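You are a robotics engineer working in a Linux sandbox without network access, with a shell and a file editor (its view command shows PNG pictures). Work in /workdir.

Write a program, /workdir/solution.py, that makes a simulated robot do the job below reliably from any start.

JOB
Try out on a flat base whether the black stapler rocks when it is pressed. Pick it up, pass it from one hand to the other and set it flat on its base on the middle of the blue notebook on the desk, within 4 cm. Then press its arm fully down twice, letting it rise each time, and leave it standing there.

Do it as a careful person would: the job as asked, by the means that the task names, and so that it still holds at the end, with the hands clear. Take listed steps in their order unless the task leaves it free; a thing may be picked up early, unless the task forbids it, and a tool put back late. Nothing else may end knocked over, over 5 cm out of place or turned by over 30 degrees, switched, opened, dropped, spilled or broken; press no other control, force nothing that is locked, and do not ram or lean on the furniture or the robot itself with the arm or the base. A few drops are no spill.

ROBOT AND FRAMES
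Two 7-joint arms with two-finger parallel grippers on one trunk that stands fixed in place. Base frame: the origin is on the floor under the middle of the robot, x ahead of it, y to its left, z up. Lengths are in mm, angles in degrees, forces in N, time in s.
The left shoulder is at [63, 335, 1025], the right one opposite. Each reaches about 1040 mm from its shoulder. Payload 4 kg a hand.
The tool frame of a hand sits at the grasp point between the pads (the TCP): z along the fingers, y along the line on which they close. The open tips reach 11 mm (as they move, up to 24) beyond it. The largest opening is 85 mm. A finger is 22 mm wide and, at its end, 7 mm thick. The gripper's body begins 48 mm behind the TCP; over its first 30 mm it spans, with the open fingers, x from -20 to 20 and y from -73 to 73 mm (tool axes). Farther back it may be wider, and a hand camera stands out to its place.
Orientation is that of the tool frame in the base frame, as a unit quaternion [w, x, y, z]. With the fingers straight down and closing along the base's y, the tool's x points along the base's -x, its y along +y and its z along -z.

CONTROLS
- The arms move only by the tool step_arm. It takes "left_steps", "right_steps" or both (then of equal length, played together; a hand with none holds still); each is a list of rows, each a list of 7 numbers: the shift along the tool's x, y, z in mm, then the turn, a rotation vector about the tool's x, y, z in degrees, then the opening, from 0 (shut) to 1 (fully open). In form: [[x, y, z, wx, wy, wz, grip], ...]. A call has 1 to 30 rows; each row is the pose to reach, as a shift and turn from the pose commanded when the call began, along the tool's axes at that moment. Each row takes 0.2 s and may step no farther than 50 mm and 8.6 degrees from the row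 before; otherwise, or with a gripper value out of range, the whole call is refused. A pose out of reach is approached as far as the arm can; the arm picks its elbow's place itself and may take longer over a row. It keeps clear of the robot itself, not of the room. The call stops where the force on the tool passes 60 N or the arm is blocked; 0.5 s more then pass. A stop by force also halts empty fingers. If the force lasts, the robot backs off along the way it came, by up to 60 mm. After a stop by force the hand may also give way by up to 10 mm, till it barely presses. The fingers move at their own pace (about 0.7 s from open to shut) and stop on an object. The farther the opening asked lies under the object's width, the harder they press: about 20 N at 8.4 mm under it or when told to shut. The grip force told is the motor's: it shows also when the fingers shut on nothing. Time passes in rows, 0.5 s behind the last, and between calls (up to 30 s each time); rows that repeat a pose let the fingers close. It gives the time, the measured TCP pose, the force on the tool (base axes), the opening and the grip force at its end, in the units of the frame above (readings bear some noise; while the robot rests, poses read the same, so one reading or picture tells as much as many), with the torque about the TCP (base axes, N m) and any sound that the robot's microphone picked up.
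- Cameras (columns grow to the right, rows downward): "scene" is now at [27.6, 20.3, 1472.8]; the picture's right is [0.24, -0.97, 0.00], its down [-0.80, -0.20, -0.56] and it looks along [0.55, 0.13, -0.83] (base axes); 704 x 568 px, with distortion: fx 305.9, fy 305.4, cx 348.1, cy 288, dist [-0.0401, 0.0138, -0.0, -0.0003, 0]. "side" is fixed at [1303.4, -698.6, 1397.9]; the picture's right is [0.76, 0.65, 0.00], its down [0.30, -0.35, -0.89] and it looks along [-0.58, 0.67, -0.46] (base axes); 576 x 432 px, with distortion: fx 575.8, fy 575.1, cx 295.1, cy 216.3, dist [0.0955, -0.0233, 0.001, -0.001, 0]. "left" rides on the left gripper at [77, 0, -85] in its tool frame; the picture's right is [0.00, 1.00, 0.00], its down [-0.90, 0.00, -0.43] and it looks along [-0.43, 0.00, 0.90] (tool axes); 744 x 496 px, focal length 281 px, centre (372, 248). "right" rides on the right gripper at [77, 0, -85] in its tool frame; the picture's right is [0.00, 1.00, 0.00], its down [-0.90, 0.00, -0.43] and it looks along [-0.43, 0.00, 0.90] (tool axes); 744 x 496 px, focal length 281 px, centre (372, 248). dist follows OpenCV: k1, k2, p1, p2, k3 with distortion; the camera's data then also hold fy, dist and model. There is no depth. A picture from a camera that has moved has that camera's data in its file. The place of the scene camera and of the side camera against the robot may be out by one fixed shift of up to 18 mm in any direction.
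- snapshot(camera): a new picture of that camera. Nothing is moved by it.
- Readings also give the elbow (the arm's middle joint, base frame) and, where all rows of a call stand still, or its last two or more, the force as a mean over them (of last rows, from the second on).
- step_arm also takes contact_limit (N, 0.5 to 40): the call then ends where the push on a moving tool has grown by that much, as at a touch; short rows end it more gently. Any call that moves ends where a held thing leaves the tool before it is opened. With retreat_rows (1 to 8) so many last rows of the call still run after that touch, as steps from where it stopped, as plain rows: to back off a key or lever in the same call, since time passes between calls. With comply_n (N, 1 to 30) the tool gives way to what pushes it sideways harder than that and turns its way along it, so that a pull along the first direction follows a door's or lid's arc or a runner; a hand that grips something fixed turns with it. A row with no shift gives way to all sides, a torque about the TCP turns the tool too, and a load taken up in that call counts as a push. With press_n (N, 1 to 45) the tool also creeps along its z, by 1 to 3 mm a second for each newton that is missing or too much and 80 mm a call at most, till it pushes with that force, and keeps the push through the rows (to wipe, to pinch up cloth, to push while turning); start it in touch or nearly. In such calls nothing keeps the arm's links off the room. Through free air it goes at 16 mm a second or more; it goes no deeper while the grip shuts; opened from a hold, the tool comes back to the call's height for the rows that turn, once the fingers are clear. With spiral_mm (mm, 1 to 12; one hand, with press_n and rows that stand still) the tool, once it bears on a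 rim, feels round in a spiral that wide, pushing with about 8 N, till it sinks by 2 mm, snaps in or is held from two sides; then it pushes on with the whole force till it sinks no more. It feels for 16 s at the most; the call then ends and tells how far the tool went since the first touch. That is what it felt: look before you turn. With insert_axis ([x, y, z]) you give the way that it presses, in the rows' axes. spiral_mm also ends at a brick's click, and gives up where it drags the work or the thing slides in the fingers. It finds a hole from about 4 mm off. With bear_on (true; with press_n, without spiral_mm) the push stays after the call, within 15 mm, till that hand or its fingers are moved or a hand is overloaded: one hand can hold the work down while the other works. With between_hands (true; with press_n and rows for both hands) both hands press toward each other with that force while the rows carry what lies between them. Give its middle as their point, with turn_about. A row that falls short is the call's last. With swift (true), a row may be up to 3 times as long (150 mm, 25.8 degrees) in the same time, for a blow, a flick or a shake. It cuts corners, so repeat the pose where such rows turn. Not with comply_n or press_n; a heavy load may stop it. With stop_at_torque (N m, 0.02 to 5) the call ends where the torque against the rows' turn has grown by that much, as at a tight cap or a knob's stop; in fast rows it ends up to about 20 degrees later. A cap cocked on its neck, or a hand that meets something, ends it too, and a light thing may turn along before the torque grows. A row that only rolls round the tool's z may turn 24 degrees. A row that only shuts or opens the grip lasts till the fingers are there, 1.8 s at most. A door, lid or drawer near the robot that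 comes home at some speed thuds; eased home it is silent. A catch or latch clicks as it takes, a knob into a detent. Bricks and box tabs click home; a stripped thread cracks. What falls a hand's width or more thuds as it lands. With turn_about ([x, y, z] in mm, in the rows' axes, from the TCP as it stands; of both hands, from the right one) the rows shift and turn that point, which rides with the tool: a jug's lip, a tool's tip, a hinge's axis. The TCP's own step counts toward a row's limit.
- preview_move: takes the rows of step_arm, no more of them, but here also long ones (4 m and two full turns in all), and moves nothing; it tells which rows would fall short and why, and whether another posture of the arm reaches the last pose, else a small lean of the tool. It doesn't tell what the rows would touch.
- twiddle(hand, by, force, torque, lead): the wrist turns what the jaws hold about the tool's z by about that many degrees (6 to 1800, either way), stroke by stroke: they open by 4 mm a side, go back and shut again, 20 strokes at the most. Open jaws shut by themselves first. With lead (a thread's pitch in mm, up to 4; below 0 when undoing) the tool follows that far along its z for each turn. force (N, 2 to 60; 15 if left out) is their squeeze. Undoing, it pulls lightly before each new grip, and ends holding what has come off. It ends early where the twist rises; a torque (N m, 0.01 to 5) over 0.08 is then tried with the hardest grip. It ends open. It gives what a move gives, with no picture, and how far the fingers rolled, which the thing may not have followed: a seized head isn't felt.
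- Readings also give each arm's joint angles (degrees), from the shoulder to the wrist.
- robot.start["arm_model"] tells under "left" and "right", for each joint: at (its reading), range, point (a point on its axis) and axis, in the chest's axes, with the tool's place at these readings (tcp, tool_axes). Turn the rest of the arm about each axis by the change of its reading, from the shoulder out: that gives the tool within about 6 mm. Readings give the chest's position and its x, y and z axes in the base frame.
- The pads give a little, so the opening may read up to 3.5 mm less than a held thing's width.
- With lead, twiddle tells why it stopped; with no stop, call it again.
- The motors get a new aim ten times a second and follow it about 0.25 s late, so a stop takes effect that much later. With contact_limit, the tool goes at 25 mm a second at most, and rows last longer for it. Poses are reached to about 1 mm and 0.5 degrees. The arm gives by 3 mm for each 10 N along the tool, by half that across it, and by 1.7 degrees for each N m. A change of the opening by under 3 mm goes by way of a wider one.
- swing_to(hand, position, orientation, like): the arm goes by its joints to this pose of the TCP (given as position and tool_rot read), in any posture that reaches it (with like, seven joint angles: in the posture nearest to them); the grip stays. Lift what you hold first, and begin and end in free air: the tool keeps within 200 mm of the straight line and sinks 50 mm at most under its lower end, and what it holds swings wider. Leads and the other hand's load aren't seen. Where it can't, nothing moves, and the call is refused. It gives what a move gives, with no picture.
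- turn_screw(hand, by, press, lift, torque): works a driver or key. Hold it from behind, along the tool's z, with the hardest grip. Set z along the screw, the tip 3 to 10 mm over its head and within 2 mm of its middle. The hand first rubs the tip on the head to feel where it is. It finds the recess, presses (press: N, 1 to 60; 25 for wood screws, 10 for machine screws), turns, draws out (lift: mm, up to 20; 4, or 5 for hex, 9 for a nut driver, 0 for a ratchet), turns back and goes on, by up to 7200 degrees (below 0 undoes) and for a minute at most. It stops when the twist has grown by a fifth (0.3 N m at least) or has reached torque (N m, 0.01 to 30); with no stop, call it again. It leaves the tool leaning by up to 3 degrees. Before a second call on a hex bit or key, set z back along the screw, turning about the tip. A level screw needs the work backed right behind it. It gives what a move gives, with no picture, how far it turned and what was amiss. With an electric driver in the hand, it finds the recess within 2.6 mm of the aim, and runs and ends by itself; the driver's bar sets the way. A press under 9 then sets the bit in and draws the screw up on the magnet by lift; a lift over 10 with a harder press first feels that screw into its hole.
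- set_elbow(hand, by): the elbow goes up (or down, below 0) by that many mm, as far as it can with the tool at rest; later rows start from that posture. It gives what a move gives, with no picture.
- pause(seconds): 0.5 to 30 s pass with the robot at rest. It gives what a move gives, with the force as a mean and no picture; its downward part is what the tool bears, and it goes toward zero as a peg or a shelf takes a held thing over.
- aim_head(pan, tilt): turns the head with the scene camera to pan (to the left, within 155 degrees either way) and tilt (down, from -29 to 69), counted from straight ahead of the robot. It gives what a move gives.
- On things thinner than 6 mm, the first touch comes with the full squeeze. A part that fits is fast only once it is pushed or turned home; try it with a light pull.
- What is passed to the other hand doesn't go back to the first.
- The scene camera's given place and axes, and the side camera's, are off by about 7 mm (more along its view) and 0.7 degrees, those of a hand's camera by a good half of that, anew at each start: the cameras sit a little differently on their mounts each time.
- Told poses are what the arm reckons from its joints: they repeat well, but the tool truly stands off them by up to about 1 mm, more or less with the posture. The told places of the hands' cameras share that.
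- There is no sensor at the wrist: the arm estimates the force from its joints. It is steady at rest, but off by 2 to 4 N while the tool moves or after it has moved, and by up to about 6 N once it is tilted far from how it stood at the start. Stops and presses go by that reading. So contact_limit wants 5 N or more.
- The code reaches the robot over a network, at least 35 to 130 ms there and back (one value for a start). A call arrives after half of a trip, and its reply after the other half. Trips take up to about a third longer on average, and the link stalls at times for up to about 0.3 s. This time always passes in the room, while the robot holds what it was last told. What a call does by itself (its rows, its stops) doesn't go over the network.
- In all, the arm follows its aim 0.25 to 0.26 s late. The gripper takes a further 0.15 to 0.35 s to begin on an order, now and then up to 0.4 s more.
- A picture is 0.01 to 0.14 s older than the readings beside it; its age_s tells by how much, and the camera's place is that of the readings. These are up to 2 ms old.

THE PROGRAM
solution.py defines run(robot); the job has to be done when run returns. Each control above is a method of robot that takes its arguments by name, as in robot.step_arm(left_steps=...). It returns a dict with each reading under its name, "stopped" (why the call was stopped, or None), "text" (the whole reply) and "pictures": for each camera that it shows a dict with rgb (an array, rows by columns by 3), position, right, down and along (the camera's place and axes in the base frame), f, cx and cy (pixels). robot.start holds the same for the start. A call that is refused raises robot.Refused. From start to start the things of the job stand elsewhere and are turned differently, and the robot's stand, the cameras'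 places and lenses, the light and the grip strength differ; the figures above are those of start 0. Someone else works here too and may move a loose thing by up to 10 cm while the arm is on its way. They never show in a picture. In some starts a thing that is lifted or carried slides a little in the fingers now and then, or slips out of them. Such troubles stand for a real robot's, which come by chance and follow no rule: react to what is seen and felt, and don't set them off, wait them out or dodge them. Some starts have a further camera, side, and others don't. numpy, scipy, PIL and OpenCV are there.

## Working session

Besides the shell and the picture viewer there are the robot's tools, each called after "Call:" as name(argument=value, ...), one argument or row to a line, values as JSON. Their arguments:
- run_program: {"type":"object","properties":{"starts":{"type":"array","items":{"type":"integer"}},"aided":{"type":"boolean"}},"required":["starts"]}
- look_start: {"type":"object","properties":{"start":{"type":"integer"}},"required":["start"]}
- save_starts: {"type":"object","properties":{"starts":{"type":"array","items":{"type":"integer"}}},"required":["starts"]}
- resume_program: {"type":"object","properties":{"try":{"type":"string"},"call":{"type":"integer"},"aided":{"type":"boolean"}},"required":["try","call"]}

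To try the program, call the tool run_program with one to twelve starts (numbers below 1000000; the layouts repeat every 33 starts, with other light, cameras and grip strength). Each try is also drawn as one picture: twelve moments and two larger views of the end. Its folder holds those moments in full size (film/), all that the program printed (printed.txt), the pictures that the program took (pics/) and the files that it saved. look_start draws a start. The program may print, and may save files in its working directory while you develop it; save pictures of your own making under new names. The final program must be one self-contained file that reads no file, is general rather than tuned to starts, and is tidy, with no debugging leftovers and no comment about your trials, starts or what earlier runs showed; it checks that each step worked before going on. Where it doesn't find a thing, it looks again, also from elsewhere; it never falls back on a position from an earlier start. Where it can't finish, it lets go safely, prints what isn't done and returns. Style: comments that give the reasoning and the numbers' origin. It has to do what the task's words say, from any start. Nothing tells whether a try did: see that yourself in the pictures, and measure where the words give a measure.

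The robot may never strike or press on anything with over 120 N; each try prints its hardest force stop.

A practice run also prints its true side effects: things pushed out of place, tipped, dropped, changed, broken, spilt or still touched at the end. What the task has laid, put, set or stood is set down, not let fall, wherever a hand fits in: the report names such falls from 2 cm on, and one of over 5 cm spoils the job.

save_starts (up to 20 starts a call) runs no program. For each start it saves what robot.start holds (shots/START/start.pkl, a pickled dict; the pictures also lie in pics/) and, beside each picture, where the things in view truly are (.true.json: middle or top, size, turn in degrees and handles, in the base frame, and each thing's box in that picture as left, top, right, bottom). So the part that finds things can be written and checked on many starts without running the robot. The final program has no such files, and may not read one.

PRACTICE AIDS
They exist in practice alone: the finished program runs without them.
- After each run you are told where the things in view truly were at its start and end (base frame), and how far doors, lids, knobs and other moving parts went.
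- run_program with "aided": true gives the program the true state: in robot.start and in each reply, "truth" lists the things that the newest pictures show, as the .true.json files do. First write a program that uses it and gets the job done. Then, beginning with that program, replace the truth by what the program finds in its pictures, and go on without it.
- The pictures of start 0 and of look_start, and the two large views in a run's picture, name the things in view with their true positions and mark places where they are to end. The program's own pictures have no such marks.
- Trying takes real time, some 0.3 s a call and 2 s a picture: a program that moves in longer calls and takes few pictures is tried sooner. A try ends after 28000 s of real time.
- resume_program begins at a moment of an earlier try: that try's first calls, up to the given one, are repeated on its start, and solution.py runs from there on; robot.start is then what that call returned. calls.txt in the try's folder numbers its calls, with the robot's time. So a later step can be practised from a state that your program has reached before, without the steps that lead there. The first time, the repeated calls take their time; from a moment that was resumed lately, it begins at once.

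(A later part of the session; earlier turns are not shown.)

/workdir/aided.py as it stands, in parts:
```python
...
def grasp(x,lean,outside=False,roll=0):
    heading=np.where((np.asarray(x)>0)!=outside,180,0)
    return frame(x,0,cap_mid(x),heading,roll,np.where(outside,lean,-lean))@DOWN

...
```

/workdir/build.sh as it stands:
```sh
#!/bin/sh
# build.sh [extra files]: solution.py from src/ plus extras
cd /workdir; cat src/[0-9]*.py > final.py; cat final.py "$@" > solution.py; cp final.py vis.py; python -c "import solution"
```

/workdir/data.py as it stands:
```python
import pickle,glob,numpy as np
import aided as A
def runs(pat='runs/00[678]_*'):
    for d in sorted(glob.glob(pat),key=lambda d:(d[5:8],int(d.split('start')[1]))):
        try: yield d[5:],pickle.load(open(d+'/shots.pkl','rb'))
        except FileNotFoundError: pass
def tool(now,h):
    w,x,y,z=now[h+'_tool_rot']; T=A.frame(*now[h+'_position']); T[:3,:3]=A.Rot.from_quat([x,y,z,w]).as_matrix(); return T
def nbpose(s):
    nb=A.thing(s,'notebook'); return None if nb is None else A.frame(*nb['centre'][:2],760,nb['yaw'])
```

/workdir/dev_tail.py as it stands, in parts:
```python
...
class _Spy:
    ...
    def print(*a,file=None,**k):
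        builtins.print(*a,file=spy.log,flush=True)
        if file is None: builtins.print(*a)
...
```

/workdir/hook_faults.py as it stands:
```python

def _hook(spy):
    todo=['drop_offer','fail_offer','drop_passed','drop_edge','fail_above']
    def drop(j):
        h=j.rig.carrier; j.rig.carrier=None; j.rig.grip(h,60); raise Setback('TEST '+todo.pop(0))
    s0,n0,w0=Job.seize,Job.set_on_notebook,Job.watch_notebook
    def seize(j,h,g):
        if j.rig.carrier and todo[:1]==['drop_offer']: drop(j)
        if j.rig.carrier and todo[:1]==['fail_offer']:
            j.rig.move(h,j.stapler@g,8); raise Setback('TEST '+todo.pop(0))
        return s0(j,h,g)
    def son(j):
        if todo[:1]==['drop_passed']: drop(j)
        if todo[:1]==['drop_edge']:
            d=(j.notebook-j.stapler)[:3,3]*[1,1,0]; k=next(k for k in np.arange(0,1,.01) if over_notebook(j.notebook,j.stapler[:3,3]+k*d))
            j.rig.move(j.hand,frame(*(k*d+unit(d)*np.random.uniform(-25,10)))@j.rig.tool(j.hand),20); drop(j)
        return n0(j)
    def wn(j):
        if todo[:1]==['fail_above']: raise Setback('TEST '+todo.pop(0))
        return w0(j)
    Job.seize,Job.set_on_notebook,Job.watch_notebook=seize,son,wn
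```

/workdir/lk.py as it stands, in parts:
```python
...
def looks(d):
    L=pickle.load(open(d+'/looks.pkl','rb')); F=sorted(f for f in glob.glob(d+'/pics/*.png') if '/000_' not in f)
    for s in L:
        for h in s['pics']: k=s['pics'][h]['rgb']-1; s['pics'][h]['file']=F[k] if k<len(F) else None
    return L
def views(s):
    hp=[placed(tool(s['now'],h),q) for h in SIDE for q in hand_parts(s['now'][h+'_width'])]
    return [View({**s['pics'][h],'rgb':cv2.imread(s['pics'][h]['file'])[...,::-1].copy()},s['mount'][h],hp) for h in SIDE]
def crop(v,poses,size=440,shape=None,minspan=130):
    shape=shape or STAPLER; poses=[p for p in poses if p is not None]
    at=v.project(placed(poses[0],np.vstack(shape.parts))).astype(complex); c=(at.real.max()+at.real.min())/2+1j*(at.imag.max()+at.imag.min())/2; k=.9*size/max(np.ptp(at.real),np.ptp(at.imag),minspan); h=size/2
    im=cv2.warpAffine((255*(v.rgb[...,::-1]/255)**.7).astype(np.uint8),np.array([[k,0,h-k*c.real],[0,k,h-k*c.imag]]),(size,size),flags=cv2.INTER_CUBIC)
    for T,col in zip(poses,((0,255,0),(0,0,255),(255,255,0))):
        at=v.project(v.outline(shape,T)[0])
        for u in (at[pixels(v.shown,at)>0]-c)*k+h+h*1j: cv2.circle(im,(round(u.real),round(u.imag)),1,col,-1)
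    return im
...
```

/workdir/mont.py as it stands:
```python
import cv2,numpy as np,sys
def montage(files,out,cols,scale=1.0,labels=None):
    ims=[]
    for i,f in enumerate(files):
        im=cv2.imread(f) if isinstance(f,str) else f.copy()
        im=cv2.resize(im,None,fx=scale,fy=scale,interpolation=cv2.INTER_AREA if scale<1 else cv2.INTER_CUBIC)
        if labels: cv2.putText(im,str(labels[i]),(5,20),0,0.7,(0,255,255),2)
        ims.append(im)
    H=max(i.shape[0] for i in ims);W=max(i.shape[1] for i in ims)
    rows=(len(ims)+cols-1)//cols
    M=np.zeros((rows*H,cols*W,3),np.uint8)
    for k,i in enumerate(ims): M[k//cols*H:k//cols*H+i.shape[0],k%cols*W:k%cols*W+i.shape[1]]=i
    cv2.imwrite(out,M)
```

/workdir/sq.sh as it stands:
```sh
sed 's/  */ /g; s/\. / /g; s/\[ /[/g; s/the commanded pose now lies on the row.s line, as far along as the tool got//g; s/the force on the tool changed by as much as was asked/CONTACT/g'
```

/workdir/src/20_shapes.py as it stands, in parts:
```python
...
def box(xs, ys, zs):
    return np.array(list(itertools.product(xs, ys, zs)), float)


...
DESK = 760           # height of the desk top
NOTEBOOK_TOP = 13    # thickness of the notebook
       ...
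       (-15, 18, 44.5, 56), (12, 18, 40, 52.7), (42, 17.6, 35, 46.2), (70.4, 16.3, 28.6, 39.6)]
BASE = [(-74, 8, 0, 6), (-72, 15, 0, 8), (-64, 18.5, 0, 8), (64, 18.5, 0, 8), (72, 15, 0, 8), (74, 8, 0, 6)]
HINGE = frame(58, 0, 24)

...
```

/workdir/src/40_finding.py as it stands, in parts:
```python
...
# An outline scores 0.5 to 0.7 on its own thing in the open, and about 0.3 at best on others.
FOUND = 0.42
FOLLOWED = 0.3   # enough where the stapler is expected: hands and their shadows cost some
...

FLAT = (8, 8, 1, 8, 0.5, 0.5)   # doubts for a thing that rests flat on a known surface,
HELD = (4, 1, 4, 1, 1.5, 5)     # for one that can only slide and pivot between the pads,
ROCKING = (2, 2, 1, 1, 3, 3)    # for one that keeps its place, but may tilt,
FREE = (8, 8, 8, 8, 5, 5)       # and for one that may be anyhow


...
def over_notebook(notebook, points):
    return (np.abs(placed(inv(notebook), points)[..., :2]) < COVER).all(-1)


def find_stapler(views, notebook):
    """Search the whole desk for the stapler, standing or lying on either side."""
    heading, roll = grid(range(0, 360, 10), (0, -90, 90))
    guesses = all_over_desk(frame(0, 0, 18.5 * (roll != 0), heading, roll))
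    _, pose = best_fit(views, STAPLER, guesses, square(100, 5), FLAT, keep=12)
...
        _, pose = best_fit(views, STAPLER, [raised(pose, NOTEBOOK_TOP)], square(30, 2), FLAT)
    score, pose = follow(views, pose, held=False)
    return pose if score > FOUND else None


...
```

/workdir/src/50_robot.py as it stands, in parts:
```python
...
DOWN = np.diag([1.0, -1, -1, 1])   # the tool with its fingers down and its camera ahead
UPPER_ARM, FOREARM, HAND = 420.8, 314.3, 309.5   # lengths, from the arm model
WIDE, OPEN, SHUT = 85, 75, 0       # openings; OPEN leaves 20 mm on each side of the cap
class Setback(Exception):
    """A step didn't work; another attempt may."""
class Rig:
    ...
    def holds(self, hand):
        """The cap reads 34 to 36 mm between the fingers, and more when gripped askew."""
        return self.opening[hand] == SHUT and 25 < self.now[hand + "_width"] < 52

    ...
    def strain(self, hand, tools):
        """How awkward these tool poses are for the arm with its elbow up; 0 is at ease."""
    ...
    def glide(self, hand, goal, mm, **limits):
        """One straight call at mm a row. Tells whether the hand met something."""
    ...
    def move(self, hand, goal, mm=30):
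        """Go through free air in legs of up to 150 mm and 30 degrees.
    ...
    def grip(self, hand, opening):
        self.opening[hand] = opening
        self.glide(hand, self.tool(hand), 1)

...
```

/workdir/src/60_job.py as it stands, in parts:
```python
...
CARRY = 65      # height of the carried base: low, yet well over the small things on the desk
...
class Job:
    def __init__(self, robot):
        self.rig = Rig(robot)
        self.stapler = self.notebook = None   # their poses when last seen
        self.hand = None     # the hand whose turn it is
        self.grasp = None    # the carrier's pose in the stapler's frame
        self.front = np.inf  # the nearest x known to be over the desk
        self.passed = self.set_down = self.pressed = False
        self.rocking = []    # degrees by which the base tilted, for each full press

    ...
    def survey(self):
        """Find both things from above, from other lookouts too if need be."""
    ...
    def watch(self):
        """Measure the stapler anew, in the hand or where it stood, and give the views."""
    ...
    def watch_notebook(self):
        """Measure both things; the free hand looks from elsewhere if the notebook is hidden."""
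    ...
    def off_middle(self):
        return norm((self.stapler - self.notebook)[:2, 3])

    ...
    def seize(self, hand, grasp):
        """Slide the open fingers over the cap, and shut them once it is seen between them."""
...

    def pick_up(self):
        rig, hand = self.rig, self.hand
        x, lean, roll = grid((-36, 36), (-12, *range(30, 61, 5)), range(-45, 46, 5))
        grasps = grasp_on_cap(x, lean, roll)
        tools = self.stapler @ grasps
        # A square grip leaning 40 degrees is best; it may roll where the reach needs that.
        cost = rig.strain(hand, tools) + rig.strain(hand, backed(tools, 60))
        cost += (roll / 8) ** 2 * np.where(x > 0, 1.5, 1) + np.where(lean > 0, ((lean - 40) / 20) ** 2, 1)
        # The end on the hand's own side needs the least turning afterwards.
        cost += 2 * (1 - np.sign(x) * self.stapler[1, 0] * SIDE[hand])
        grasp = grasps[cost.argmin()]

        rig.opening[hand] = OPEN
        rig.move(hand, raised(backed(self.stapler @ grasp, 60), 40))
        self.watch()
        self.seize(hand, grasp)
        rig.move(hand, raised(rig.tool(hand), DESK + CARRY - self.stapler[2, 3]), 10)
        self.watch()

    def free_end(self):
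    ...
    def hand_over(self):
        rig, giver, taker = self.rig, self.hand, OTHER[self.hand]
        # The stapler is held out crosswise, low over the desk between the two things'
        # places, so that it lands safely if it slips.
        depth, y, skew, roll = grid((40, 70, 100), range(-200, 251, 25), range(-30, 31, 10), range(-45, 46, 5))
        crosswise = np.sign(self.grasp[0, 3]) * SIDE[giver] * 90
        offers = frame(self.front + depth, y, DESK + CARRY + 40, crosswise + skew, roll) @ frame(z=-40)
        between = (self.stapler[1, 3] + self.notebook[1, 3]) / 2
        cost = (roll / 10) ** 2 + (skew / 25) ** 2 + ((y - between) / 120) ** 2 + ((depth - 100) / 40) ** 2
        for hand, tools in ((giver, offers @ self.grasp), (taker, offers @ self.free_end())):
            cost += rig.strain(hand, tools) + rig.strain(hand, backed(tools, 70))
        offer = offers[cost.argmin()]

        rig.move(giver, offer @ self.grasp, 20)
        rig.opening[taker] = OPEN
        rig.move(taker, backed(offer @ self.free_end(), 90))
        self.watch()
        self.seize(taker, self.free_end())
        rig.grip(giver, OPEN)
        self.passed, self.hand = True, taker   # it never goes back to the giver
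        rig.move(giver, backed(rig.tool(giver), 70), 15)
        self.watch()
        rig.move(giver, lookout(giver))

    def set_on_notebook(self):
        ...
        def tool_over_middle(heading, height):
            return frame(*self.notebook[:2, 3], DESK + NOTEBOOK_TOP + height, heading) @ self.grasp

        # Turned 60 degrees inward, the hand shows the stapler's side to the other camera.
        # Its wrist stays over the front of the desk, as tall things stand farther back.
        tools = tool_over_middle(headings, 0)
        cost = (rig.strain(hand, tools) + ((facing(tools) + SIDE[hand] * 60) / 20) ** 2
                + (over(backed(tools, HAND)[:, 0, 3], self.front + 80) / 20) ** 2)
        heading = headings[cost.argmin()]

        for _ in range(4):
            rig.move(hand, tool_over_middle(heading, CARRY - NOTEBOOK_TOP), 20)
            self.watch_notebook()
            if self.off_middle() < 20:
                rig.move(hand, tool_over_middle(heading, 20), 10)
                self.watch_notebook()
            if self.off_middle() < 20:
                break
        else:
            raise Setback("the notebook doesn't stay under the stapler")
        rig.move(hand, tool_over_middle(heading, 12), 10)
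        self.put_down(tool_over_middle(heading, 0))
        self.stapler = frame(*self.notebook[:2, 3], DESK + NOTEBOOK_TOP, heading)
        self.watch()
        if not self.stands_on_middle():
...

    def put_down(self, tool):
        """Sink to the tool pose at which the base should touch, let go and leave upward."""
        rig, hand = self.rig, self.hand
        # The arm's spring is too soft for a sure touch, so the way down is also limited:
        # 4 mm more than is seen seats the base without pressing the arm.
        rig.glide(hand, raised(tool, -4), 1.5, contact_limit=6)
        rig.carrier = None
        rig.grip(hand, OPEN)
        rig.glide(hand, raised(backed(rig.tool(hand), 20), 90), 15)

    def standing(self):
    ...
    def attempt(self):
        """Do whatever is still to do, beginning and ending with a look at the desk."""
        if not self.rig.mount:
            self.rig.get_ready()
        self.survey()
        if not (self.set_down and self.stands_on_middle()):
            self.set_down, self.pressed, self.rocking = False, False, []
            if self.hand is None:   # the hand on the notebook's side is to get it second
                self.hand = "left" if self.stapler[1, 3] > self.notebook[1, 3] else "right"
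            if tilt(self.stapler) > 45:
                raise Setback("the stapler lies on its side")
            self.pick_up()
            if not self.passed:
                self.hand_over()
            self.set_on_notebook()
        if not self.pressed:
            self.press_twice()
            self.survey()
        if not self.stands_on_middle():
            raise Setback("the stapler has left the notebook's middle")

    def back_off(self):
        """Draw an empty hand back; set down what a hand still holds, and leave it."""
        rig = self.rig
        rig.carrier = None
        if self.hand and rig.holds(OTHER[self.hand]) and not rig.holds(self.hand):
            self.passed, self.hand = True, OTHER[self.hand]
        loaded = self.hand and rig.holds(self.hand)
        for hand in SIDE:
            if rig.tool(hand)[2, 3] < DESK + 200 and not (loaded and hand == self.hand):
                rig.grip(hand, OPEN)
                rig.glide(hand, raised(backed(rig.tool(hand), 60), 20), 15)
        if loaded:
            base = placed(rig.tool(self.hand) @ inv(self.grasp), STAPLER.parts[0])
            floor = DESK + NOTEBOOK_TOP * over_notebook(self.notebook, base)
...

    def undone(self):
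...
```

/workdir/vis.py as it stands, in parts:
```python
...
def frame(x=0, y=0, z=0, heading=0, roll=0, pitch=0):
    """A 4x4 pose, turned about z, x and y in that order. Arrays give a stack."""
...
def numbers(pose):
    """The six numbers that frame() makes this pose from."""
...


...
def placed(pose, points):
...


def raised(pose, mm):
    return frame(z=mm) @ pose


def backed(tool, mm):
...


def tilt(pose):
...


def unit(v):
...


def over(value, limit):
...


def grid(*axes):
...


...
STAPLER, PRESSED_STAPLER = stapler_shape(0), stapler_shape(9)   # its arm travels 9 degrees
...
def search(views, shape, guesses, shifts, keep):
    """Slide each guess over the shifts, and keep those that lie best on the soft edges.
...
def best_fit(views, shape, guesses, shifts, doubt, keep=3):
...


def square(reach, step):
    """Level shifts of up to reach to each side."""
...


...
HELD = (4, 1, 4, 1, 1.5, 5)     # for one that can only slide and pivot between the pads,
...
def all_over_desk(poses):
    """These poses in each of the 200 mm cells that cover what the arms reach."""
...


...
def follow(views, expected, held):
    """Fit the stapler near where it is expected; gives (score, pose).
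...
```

```bash
cd /workdir; for s in 193 173; do grep -B7 -A3 "TEST drop_edge" runs/013_start$s/log.txt | sh sq.sh | sed 's/| j[^|]*| e[^|]*//' | cut -c1-150; grep "follow" runs/013_start$s/log.txt | tail -3| sh sq.sh; done; python - <<'E'
from lk import *
ims=[];lab=[]
for r in ('193','173'):
    L=looks('runs/013_start'+r); i=max(k for k,s in enumerate(L) if s['tag']!='survey')
    print(r,i,len(L))
    for v in views(L[i+1]): ims.append(v.rgb[...,::-1]); lab.append(r)
montage(ims,'viz/m.png',2,1,lab)
E
```

```text
279 step_ r 766 -66 800 88 -5 -40 | F 0 0 1 w 75.2 | S 767 -29 776 -92.0 0 arm -0.0
 follow 0.55 [767.1, -28.7, 761.2, -92.0, -0.4, -0.1] d [-1.4, -0.3, -0.5, 0.1, -0.0, 0.1]
282 step_ r 766 -66 800 88 -5 -40 | F -1 -2 2 w 35.1 | S 767 -29 776 -92.0 0 arm -0.0
284 step_ r 766 -65 864 88 -4 -40 | F 0 0 -2 w 35.1 | S 767 -28 840 -92.0 0 arm -0.0
 follow 0.51 [768.2, -27.7, 823.8, -91.6, -0.2, 2.3] d [-0.1, 1.0, -1.5, 0.3, 0.4, 2.2]
285 step_ r 789 -89 863 88 -4 -40 | F 0 0 -3 w 35.1 | S 790 -51 839 -92.0 0 arm -0.0
286 step_ r 789 -89 863 88 -4 -40 | F 1 0 0 w 60.4 | S 608 -72 156 -39.0 148 arm -0.0
Setback: TEST drop_edge.
== back_off
288 step_ r 789 -89 863 88 -4 -40 | F 1 0 0 w 75.6 | S 453 -239 19 15.0 91 arm -0.0
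289 step_ r 784 -128 929 88 -4 -40 | F -1 -3 -1 w 75.2 | S 453 -239 19 15.0 91 arm -0.0
 follow 0.23 [675.4, 242.2, 760.1, -109.8, 0.1, 0.0] d [-2.9, -1.4, 0.0, 0.0, 0.0, 0.0]
 follow 0.32 [720.1, 157.7, 746.2, 89.2, -14.2, 10.0] d [-2.8, -15.1, -13.7, 8.0, -14.2, 10.0]
 follow 0.28 [708.1, 239.7, 759.8, -103.6, 0.2, -0.0] d [1.2, 0.0, -0.1, 0.1, 0.1, -0.0]
288 step_ r 641 -116 808 87 0 -40 | F 1 0 -1 w 75.2 | S 643 -81 776 87.0 0 arm -0.0
 follow 0.53 [642.6, -79.6, 761.4, 87.1, 0.4, 0.0] d [0.8, -0.0, 0.1, -0.1, 0.1, 0.1]
291 step_ r 641 -117 808 87 0 -40 | F 0 -1 -1 w 35.6 | S 643 -81 776 87.0 0 arm -0.0
293 step_ r 641 -117 871 87 0 -40 | F 0 1 -4 w 35.6 | S 643 -81 840 87.0 0 arm -0.0
 follow 0.47 [642.8, -79.4, 824.6, 87.0, 0.2, 0.1] d [0.3, 0.2, -0.4, -0.1, -0.1, -0.2]
295 step_ r 721 -151 871 87 1 -40 | F 0 2 -4 w 35.6 | S 723 -115 839 87.0 0 arm -0.0
296 step_ r 721 -151 871 87 0 -40 | F 1 1 -2 w 60.8 | S 687 -123 779 86.0 91 arm -0.0
Setback: TEST drop_edge.
== back_off
298 step_ r 721 -151 871 87 0 -40 | F 1 1 -1 w 75.6 | S 687 -123 779 86.0 91 arm -0.0
299 step_ r 720 -190 937 87 0 -40 | F -1 2 -2 w 75.6 | S 687 -123 779 86.0 91 arm -0.0
 follow 0.40 [706.0, -123.7, 773.4, 169.1, -80.4, 88.5] d [-0.3, 1.0, -0.7, -0.2, 0.1, -0.3]
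 follow 0.32 [673.7, -115.7, 765.4, 77.3, -8.7, -3.7] d [9.3, -1.5, 5.6, -1.1, -8.7, -3.8]
 follow 0.34 [662.3, -117.3, 768.9, -60.1, 86.2, 137.4] d [-3.5, -5.6, 3.3, -2.3, 2.9, -2.4]
193 32 45
173 34 47
```

View /workdir/viz/m.png

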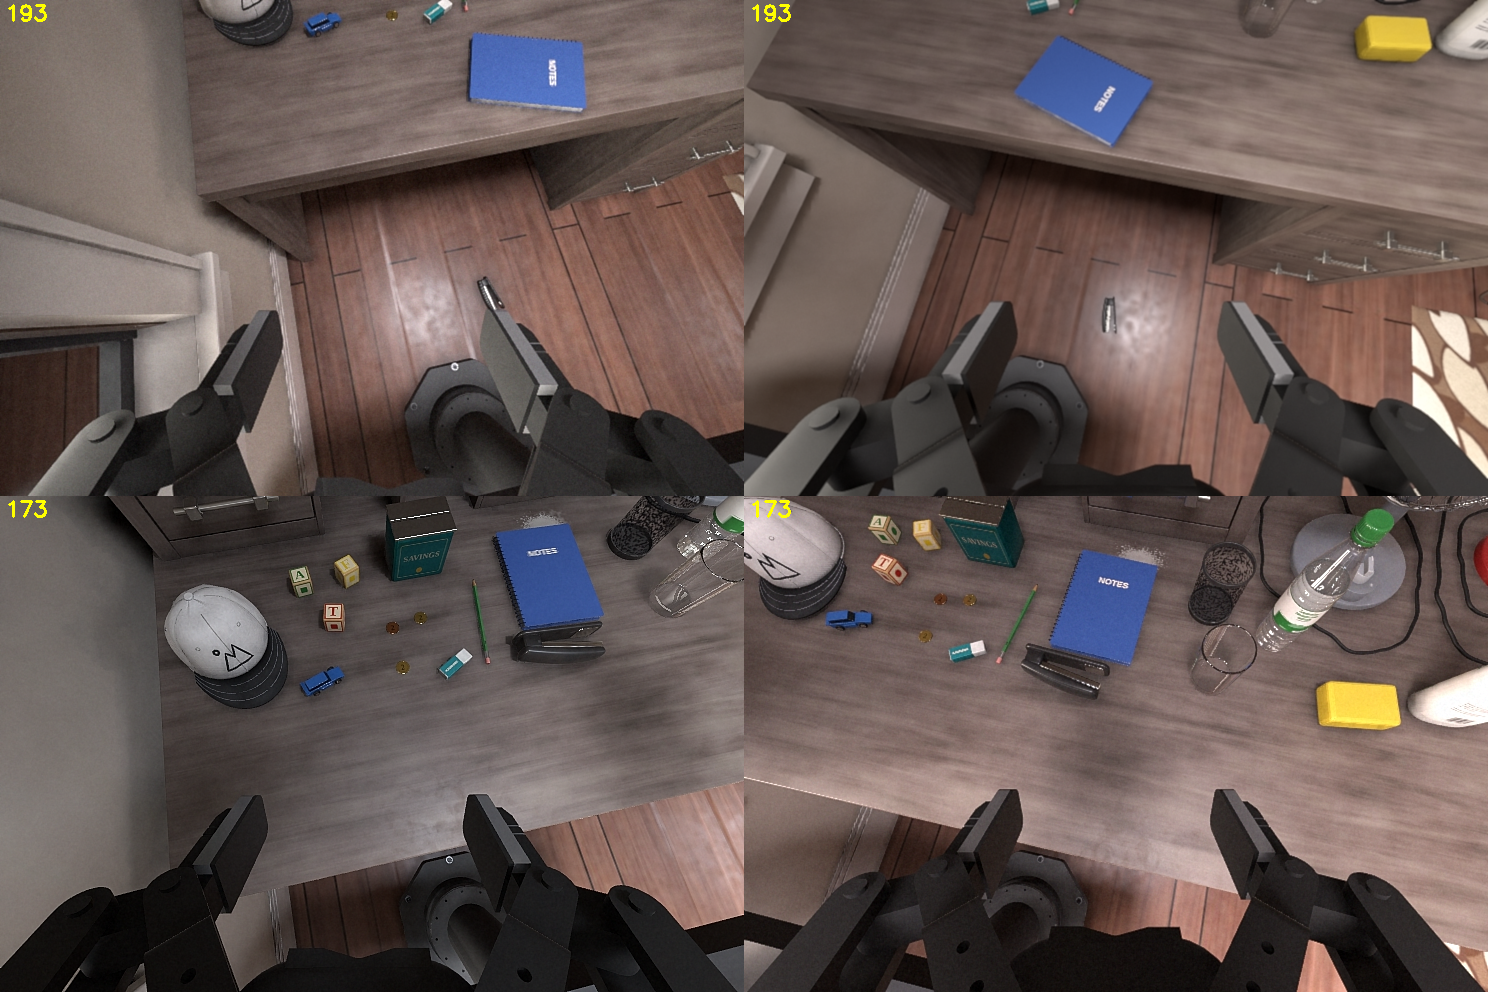

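```bash
cd /workdir && python - <<'E'
from lk import *
ims=[];lab=[]
L=looks('runs/013_start173')
for i in (35,36,37):
    V=views(L[i])
    sc,p=best_fit(V,STAPLER,all_over_desk(frame(0,0,18.5,*grid(range(0,360,10),(-90,90)))),square(100,5),HELD,keep=8)
    s2,p2=follow(V,p,True)
    print(sc,s2,placed(p2,[0,0,16]),p2[:3,0],p2[:3,2])
    if i<37:
      for v in V: ims.append(crop(v,[p2],640,minspan=90)); lab.append(str(i))
montage(ims,'viz/m.png',2,1,lab)
E
```

```text
0.4247184 0.42599428 [ 686.2 -118.1  780. ] [ 0.1  1.  -0. ] [-1.   0.1  0. ]
0.32516024 0.32985538 [ 686.5 -121.5  779.2] [ 0.1  1.  -0. ] [-1.   0.1 -0. ]
0.40707344 0.42490616 [ 686.7 -121.6  777.2] [ 0.1  1.  -0. ] [-1.   0.1  0. ]
```

View /workdir/viz/m.png

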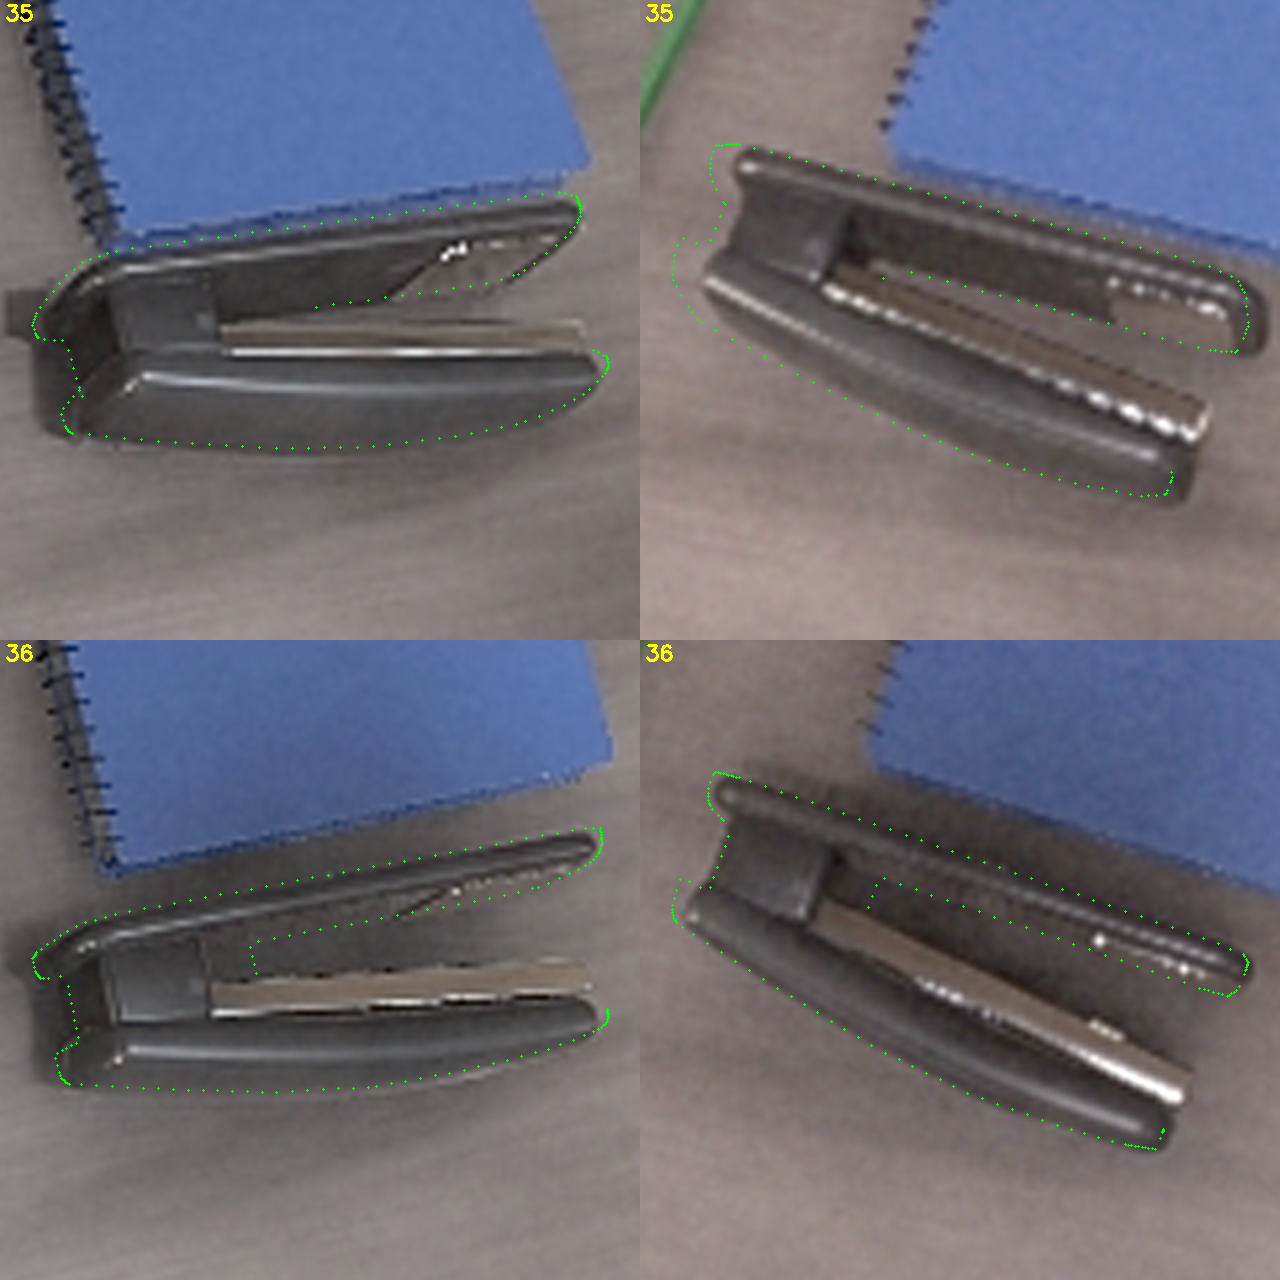

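```bash
cd /workdir && python - <<'E'
p='src/40_finding.py'; s=open(p).read()
a=s.index("def find_stapler"); 
s=s[:a]+'''def lying(stapler):
    return tilt(stapler) > 45


def find_stapler(views, notebook):
    """Search the whole desk for the stapler, standing or lying on either side."""
    headings = range(0, 360, 10)
    postures = ((frame(heading=headings), FLAT), (frame(0, 0, FLANK, *grid(headings, (-90, 90))), FLANKED))
    _, pose = max((best_fit(views, STAPLER, all_over_desk(poses), square(100, 5), doubt, keep=8)
                   for poses, doubt in postures), key=lambda f: f[0])
    if notebook is not None and over_notebook(notebook, pose[:3, 3]):
        pose = search(views, STAPLER, [raised(pose, NOTEBOOK_TOP)], square(30, 2), 1)[0]
    score, pose = follow(views, pose, held=False)
    return pose if score > FOUND else None


def follow(views, expected, held):
    """Fit the stapler near where it is expected; gives (score, pose).

    A fit that may also tilt it, as on an edge or twisted in the fingers, has more ways
    to please the picture, so it has to be a tenth better to be believed.
    """
    cap = frame(z=45)   # the cap makes most of the outline, so the guesses turn about it

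    def turned(*angles):
        return expected @ cap @ frame(0, 0, 0, *grid(*angles)) @ inv(cap)

    span, rolls = np.arange(-14, 15, 2), range(-24, 25, 8)
    if held or lying(expected):
        shifts = box(span, (-1, 0, 1), span) @ expected[:3, :3].T
        plain = best_fit(views, STAPLER, turned([0], [0], range(-21, 22, 3)), shifts, FLANKED)
        tilted = best_fit(views, STAPLER, turned([0], rolls, range(-20, 21, 5)), shifts, FREE)
    else:
        plain = best_fit(views, STAPLER, turned(range(-9, 10, 3), [0], [0]), square(14, 2), FLAT)
        tilted = best_fit(views, STAPLER, turned((-4, 0, 4), rolls, (-8, -4, 0, 4, 8)),
                          box(span, span, range(-10, 11, 5)), FREE)
    return tilted if tilted[0] > 1.1 * plain[0] else plain
'''
s=s.replace("FOUND = 0.42","FOUND = 0.38")
s=s.replace('''FLAT = (8, 8, 1, 8, 0.5, 0.5)   # doubts for a thing that rests flat on a known surface,
HELD = (4, 1, 4, 1, 1.5, 5)     # for one that can only slide and pivot between the pads,
ROCKING = (2, 2, 1, 1, 3, 3)    # for one that keeps its place, but may tilt,
FREE = (8, 8, 8, 8, 5, 5)       # and for one that may be anyhow
''','''FLAT = (8, 8, 1, 8, 0.5, 0.5)    # doubts for a thing that rests flat on a known surface,
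FLANKED = (4, 1, 4, 1, 1.5, 5)   # for one whose flank bears on the pads or on the desk,
ROCKING = (2, 2, 1, 1, 3, 3)     # for one that keeps its place, but may tilt,
FREE = (8, 8, 8, 8, 5, 5)        # and for one that may be anyhow
''')
open(p,'w').write(s)
p='src/20_shapes.py'; s=open(p).read()
s=s.replace('''BASE = [(-74, 8, 0, 6), (-72, 15, 0, 8), (-64, 18.5, 0, 8), (64, 18.5, 0, 8), (72, 15, 0, 8), (74, 8, 0, 6)]
''','''BASE = [(-74, 8, 0, 6), (-72, 15, 0, 8), (-64, FLANK, 0, 8),
        (64, FLANK, 0, 8), (72, 15, 0, 8), (74, 8, 0, 6)]
''').replace("CAP = [","FLANK = 18.5   # half its width\nCAP = [")
open(p,'w').write(s)
p='src/50_robot.py'; s=open(p).read()
s=s.replace('''"""The cap reads 34 to 36 mm between the fingers, and more when gripped askew."""
        return self.opening[hand] == SHUT and 25 <''','''"""The stapler's arm is 35 mm wide and 27 high, and reads more when gripped askew."""
        return self.opening[hand] == SHUT and 18 <''')
open(p,'w').write(s)
p='src/60_job.py'; s=open(p).read()
s=s.replace('''        grasp = grasps[cost.argmin()]

        rig.opening[hand] = OPEN
        rig.move(hand, raised(backed(self.stapler @ grasp, 60), 40))
        self.watch()
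        self.seize(hand, grasp)
        rig.move(hand, raised(rig.tool(hand), DESK + CARRY - self.stapler[2, 3]), 10)
        self.watch()
''','''        self.lift(grasps[cost.argmin()], OPEN)

    def stand_up(self):
        """Right a stapler that fell on its side, holding its arm with one finger in its mouth.

        The gripper would hit the desk before the base is level. So the stapler is set on
        an edge of its base, leaning 25 degrees; from under 40 it settles on its feet.
        """
        rig, hand = self.rig, self.hand
        up = np.sign(self.stapler[2, 1])
        flip, lean, heading = grid((0, 180), (0, 15, 30), range(0, 360, 10))
        grasps = frame(-27, up * 10, 42.5, 0, -up * 90) @ frame(0, 0, 0, flip, 0, -lean) @ DOWN
        clear_spot = raised(self.notebook, NOTEBOOK_TOP) if self.passed else self.home
        goals = frame(*clear_spot[:3, 3], heading, up * 25) @ frame(y=up * FLANK) @ grasps
        cost = rig.strain(hand, raised(self.stapler @ grasps, 100)) + rig.strain(hand, goals)
        # The low wrist is to stay on the robot's side, where nothing stands.
        best = np.argmin(cost + (lean / 15) ** 2 - 10 * goals[:, 0, 2])

        self.lift(grasps[best], 38)   # leaves 5 mm on each side of the finger in the mouth
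        rig.move(hand, raised(goals[best], 60), 20)
        self.watch()
        self.put_down(self.touchdown())
''')
s=s.replace('''    def pick_up(self):
''','''    def lift(self, grasp, opening):
        rig, hand = self.rig, self.hand
        rig.opening[hand] = opening
        rig.move(hand, raised(backed(self.stapler @ grasp, 60), 40))
        self.watch()
        self.seize(hand, grasp)
        rig.move(hand, raised(rig.tool(hand), DESK + CARRY - self.stapler[2, 3]), 10)
        self.watch()

    def pick_up(self):
''')
s=s.replace('''        if loaded:
            base = placed(rig.tool(self.hand) @ inv(self.grasp), STAPLER.parts[0])
            floor = DESK + NOTEBOOK_TOP * over_notebook(self.notebook, base)
            self.put_down(raised(rig.tool(self.hand), (floor - base[:, 2]).max()))
''','''        if loaded:
            self.put_down(self.touchdown())
''')
s=s.replace('''    def put_down(self, tool):
''','''    def touchdown(self):
        """The tool's pose, straight below, at which the held stapler comes to rest on something."""
        tool = self.rig.tool(self.hand)
        corners = placed(tool @ inv(self.grasp), np.vstack(STAPLER.parts))
        floor = DESK + NOTEBOOK_TOP * over_notebook(self.notebook, corners)
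        return raised(tool, (floor - corners[:, 2]).max())

    def put_down(self, tool):
''')
s=s.replace('''        rig.grip(hand, OPEN)
        rig.glide(hand, raised(backed(rig.tool(hand), 20), 90), 15)
''','''        if abs(self.grasp[2, 1]) > 0.7:   # a finger is in the mouth
            rig.grip(hand, 38)
            rig.glide(hand, backed(rig.tool(hand), 50), 3)
        rig.grip(hand, OPEN)
        rig.glide(hand, raised(backed(rig.tool(hand), 20), 90), 15)
''')
s=s.replace('''        for _ in range(4):
            rig.move(hand, tool_over_middle(heading, CARRY - NOTEBOOK_TOP), 20)
            self.watch_notebook()
            if self.off_middle() < 20:
                rig.move(hand, tool_over_middle(heading, 20), 10)
                self.watch_notebook()
''','''        for _ in range(4):
            rig.move(hand, tool_over_middle(heading, 25), 20)
            self.watch_notebook()
''')
s=s.replace('''        for hand, tools in ((giver''','''        # Falling on the notebook's edge would tip it over.
        cost += (over(190, norm((offers - self.notebook)[:, :2, 3], axis=1)) / 40) ** 2
        for hand, tools in ((giver''')
s=s.replace('''            if tilt(self.stapler) > 45:
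                raise Setback("the stapler lies on its side")
''','''                self.home = self.stapler
            if lying(self.stapler):
                self.stand_up()
                self.survey()
            if lying(self.stapler):
                raise Setback("the stapler still lies on its side")
''')
s=s.replace('''        self.hand = None     #''','''        self.home = None     # where the stapler stood at first
        self.hand = None     #''')
open(p,'w').write(s)
E
cat > hook_tip.py <<'E'

def _hook(spy):
    todo=['before','after']; rng=np.random.default_rng(int(spy.start['left_position'][0]*10))
    def tip(j):
        h=j.rig.carrier; r=j.rig; sg=rng.choice([-1,1]); hd=np.arange(0,360,10)
        c=frame(j.front+90,j.notebook[1,3]+230,DESK+8,hd,sg*50)@frame(y=sg*FLANK)@j.grasp
        g=c[np.argmin(r.strain(h,c)+rng.uniform(0,6,36)+(over(backed(c,HAND)[:,0,3],j.front+120)/20)**2)]
        r.move(h,raised(g,70),20); r.move(h,raised(g,25),10); r.carrier=None; r.grip(h,50); r.glide(h,backed(r.tool(h),60),10); raise Setback('TEST '+todo.pop(0))
    h0,n0=Job.hand_over,Job.set_on_notebook
    def ho(j):
        if todo[:1]==['before']: tip(j)
        return h0(j)
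    def son(j):
        if todo[:1]==['after']: tip(j)
        return n0(j)
    Job.hand_over,Job.set_on_notebook=ho,son
E
./build.sh dev_tail.py hook_tip.py
```

```text
(no output)
```

Call:
run_program(
  starts=[106,124,107],
  aided=true,
)

```text
start 106: the program ran to its end; ended at 261 s after 170 calls; force stops 0; side effects: none; picture: runs/014_start106/film.png
truly, at the start (base frame, mm): stapler middle [772.0, 114.0, 776.0], turned 144.0 degrees; notebook middle [674.0, -184.0, 766.0], turned 20.0 degrees; stapler arm middle [771.0, 115.0, 801.0], turned to -0.0 degrees (shut 0.0, open 9.0)
truly, at the end (base frame, mm): stapler middle [677.0, -184.0, 789.0], turned 55.0 degrees; notebook middle [674.0, -184.0, 766.0], turned 20.0 degrees; stapler arm middle [678.0, -183.0, 814.0], turned to -0.0 degrees (shut 0.0, open 9.0)
truly, parts that move: stapler arm turns from 0 (shut) to 9 (open) degrees: -0 at the start, -0 to 9 on the way, -0 at the end; front wheel turns from 0 (shut) to 360 (open) degrees: 0 at the start, 0 to 0 on the way, 0 at the end; rear wheel turns from 0 (shut) to 360 (open) degrees: 0 at the start, 0 to 0 on the way, 0 at the end
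Setback: TEST before.
Setback: TEST after.
Setback: the stapler slipped out of the fingers.
Done: the stapler stands 1 mm from the notebook's middle, and wasn't seen to rock when pressed.
elbow 484 low scores [0.43, 0.53, 0.55]

start 124: the program ran to its end; ended at 245 s after 154 calls; force stops 0; side effects: none; picture: runs/014_start124/film.png
truly, at the start (base frame, mm): stapler middle [724.0, 27.0, 776.0], turned -10.0 degrees; notebook middle [696.0, -271.0, 766.0], turned -114.0 degrees; stapler arm middle [725.0, 27.0, 801.0], turned to -0.0 degrees (shut 0.0, open 9.0); eraser middle [835.0, 110.0, 766.0], turned -60.0 degrees; tumbler middle [880.0, -320.0, 806.0], turned -90.0 degrees; coin middle [850.0, 200.0, 761.0], turned -90.0 degrees; toy car middle [850.0, 340.0, 773.0], turned -70.0 degrees; front wheel middle [857.0, 320.0, 766.0], turned to 0.0 degrees (shut 0.0, open 360.0); rear wheel middle [843.0, 360.0, 766.0], turned to 0.0 degrees (shut 0.0, open 360.0)
truly, at the end (base frame, mm): stapler middle [695.0, -276.0, 789.0], turned -71.0 degrees; notebook middle [696.0, -271.0, 766.0], turned -114.0 degrees; stapler arm middle [696.0, -278.0, 814.0], turned to -0.0 degrees (shut 0.0, open 9.0)
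truly, parts that move: stapler arm turns from 0 (shut) to 9 (open) degrees: -0 at the start, -0 to 9 on the way, -0 at the end; front wheel turns from 0 (shut) to 360 (open) degrees: 0 at the start, 0 to 0 on the way, 0 at the end; rear wheel turns from 0 (shut) to 360 (open) degrees: 0 at the start, 0 to 0 on the way, 0 at the end
Setback: TEST before.
Setback: TEST after.
Done: the stapler stands 4 mm from the notebook's middle, and wasn't seen to rock when pressed.
elbow 487 low scores [0.5, 0.5, 0.52]

start 107: the program ran to its end; ended at 296 s after 192 calls; force stops 0; side effects: none; picture: runs/014_start107/film.png
truly, at the start (base frame, mm): stapler middle [545.0, 176.0, 776.0], turned 7.0 degrees; notebook middle [828.0, -157.0, 766.0], turned -93.0 degrees; stapler arm middle [546.0, 176.0, 801.0], turned to -0.0 degrees (shut 0.0, open 9.0); toy car middle [700.0, 290.0, 773.0], turned -70.0 degrees; rear wheel middle [693.0, 310.0, 766.0], turned to 0.0 degrees (shut 0.0, open 360.0); front wheel middle [707.0, 270.0, 766.0], turned to 0.0 degrees (shut 0.0, open 360.0); coin middle [700.0, 150.0, 761.0], turned -90.0 degrees; tumbler middle [730.0, -370.0, 806.0], turned -90.0 degrees; eraser middle [685.0, 60.0, 766.0], turned -60.0 degrees; pencil middle [760.0, -10.0, 764.0], turned -8.0 degrees; coin middle [780.0, 150.0, 761.0], turned -90.0 degrees; letter block middle [810.0, 250.0, 777.0], turned -102.0 degrees; coin middle [790.0, 95.0, 761.0], turned -90.0 degrees; lid middle [830.0, -470.0, 970.0], turned -90.0 degrees; baseball cap middle [791.0, 436.0, 811.0], turned -65.0 degrees
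truly, at the end (base frame, mm): stapler middle [829.0, -160.0, 789.0], turned 25.0 degrees; notebook middle [828.0, -157.0, 766.0], turned -93.0 degrees; stapler arm middle [831.0, -160.0, 814.0], turned to -0.0 degrees (shut 0.0, open 9.0); toy car middle [700.0, 290.0, 773.0], turned -70.0 degrees; rear wheel middle [693.0, 310.0, 766.0], turned to 0.0 degrees (shut 0.0, open 360.0); front wheel middle [707.0, 270.0, 766.0], turned to 0.0 degrees (shut 0.0, open 360.0); tumbler middle [730.0, -370.0, 806.0], turned -90.0 degrees; coin middle [700.0, 150.0, 761.0], turned -90.0 degrees; lid middle [830.0, -470.0, 970.0], turned -90.0 degrees; eraser middle [685.0, 60.0, 766.0], turned -60.0 degrees
truly, parts that move: stapler arm turns from 0 (shut) to 9 (open) degrees: -0 at the start, -0 to 9 on the way, -0 at the end; rear wheel turns from 0 (shut) to 360 (open) degrees: 0 at the start, 0 to 0 on the way, 0 at the end; front wheel turns from 0 (shut) to 360 (open) degrees: 0 at the start, 0 to 0 on the way, 0 at the end; right hutch drawer slides from 0 (shut) to 150 (open) mm: 0 at the start, 0 to 0 on the way, 0 at the end; radio volume knob turns from 0 (shut) to 270 (open) degrees: 0 at the start, 0 to 0 on the way, 0 at the end; radio tuning knob turns from 0 (shut) to 270 (open) degrees: 0 at the start, 0 to 0 on the way, 0 at the end
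Setback: the stapler is no longer where it was.
Setback: TEST before.
Setback: the stapler slipped out of the fingers.
Setback: TEST after.
Done: the stapler stands 5 mm from the notebook's middle, and wasn't seen to rock when pressed.
elbow 603 low scores [0.2, 0.42, 0.42]
```

```bash
cd /workdir; grep -c "== stand_up" runs/014_*/log.txt; cat > su.sh <<'E'
awk '/== stand_up/{p=1} /== survey|== back_off/{p=0} p' $1/log.txt | sh sq.sh | sed 's/| j[^|]*//; s/step_ //; s/ arm -0.0//' | grep -v set_e | cut -c1-130
E
sh su.sh runs/014_start107; awk '{for(i=1;i<NF;i++) if($i=="e" && ($(i+2)>520||$(i+2)<-520)) print}' runs/014_start107/log.txt | cut -c1-110
```

```text
runs/014_start106/log.txt:0
runs/014_start107/log.txt:0
runs/014_start124/log.txt:0
195 step_ r 562 -32 859 120 -50 -53 | F -1 2 -2 w 50.7 | j -31 78 -62 93 -13 32 162 | e 406 -551 1120  | S 562
196 step_ r 562 -32 859 120 -50 -53 | F -1 3 -2 w 75.6 | j -31 78 -62 93 -13 32 162 | e 406 -550 1120  | S 562
197 step_ r 562 -87 903 120 -50 -53 | F -1 2 -2 w 75.6 | j -39 75 -68 93 -5 39 153 | e 370 -592 1137  | S 562 
200 step_ r 543 -122 942 99 -40 -50 | F -1 0 -2 w 85.1 | j -48 60 -69 114 -16 13 138 | e 294 -604 1243  | S 56
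202 set_e r 544 -122 942 99 -40 -50 | F -1 1 -2 w 85.1 | j -44 52 -58 114 -52 20 172 | e 291 -561 1290  | S 56
204 step_ r 526 -156 981 77 -30 -47 | F -2 2 -1 w 85.1 | j -53 40 -72 125 -40 2 130 | e 212 -550 1350  | S 562
```

```bash
cd /workdir && for s in 106 124 107; do grep -B3 "TEST" runs/014_start$s/log.txt | sh sq.sh | sed 's/| j[^|]*| e[^|]*//' | cut -c1-130; done; grep -c "== set_on" runs/014_start124/log.txt
```

```text
54 step_ l 647 83 831 -51 -50 -35 | F 0 1 -4 w 34.8 | S 657 45 816 130.0 50 arm -0.0
56 step_ l 647 83 832 -51 -50 -35 | F 0 2 0 w 50.0 | S 655 43 776 128.0 0 arm -0.0
58 step_ l 655 135 863 -51 -50 -35 | F 1 2 0 w 50.0 | S 655 43 776 128.0 0 arm -0.0
Setback: TEST before.
--
130 step_ r 622 75 836 -11 -50 -53 | F 0 0 -1 w 35.6 | S 657 42 816 -9.0 50 arm -0.0
131 step_ r 622 75 837 -11 -50 -53 | F 0 0 2 w 50.4 | S 649 42 776 -17.0 0 arm -0.0
133 step_ r 580 112 859 -11 -50 -53 | F 1 0 0 w 50.4 | S 649 42 776 -17.0 0 arm -0.0
Setback: TEST after.
58 step_ l 635 -7 837 -19 -50 -30 | F 0 4 -3 w 35.2 | S 660 -41 816 -20.0 50 arm -0.0
59 step_ l 635 -7 837 -19 -50 -30 | F 0 3 -2 w 49.6 | S 652 -36 776 -30.0 0 arm -0.0
61 step_ l 620 40 870 -19 -50 -30 | F 0 2 -2 w 49.6 | S 652 -36 776 -29.0 0 arm -0.0
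Setback: TEST before.
--
136 step_ r 624 -22 830 -48 51 -54 | F -3 1 0 w 35.2 | S 665 -41 815 131.0 50 arm -0.0
137 step_ r 624 -22 831 -48 51 -54 | F -3 1 3 w 50.4 | S 661 -38 776 132.0 0 arm -0.0
139 step_ r 570 -3 853 -48 51 -53 | F -2 3 3 w 50.4 | S 661 -38 776 132.0 0 arm -0.0
Setback: TEST after.
81 step_ l 590 98 832 19 -50 12 | F -2 1 0 w 34.7 | S 561 69 818 20.0 50 arm -0.0
82 step_ l 590 98 832 19 -50 12 | F -2 1 1 w 50.1 | S 561 64 776 19.0 0 arm -0.0
84 step_ l 586 144 871 19 -50 12 | F -2 1 2 w 50.1 | S 561 64 776 19.0 0 arm -0.0
Setback: TEST before.
--
192 set_e r 562 23 836 120 -50 -53 | F 0 1 -4 w 35.6 | S 562 70 816 122.0 50 arm -0.0
193 step_ r 562 23 836 121 -50 -53 | F 0 1 -2 w 50.7 | S 562 61 776 115.0 0 arm -0.0
195 step_ r 562 -32 859 120 -50 -53 | F -1 2 -2 w 50.7 | S 562 61 776 115.0 0 arm -0.0
Setback: TEST after.
1
```

```bash
cd /workdir && cat > hook_tip.py <<'E'

def _hook(spy):
    todo=['before','after']
    def tip(j):
        h=j.rig.carrier; r=j.rig; nb=j.notebook
        E=[nb@frame(*p) for p in ((79,0,0,90),(-79,0,0,90),(0,107,0,0),(0,-107,0,0))]
        e=max(E,key=lambda e:unit((e-nb)[:3,3])@([-.9,.5,0] if nb[0,3]>j.front+200 else [0,1,0]))
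        c=frame(e[0,3],e[1,3],DESK+65,numbers(e)[3]+np.array([0,180]))@j.grasp
        g=c[np.argmin(r.strain(h,c))]
        r.move(h,g,20); r.carrier=None; r.grip(h,60); raise Setback('TEST '+todo.pop(0))
    h0,n0=Job.hand_over,Job.set_on_notebook
    def ho(j):
        if todo[:1]==['before']:
            if j.notebook[1,3]>-130: tip(j)
            todo.pop(0)
        return h0(j)
    def son(j):
        if todo[:1]==['after']: tip(j)
        return n0(j)
    Job.hand_over,Job.set_on_notebook=ho,son
E
./build.sh dev_tail.py hook_tip.py
```

```text
(no output)
```

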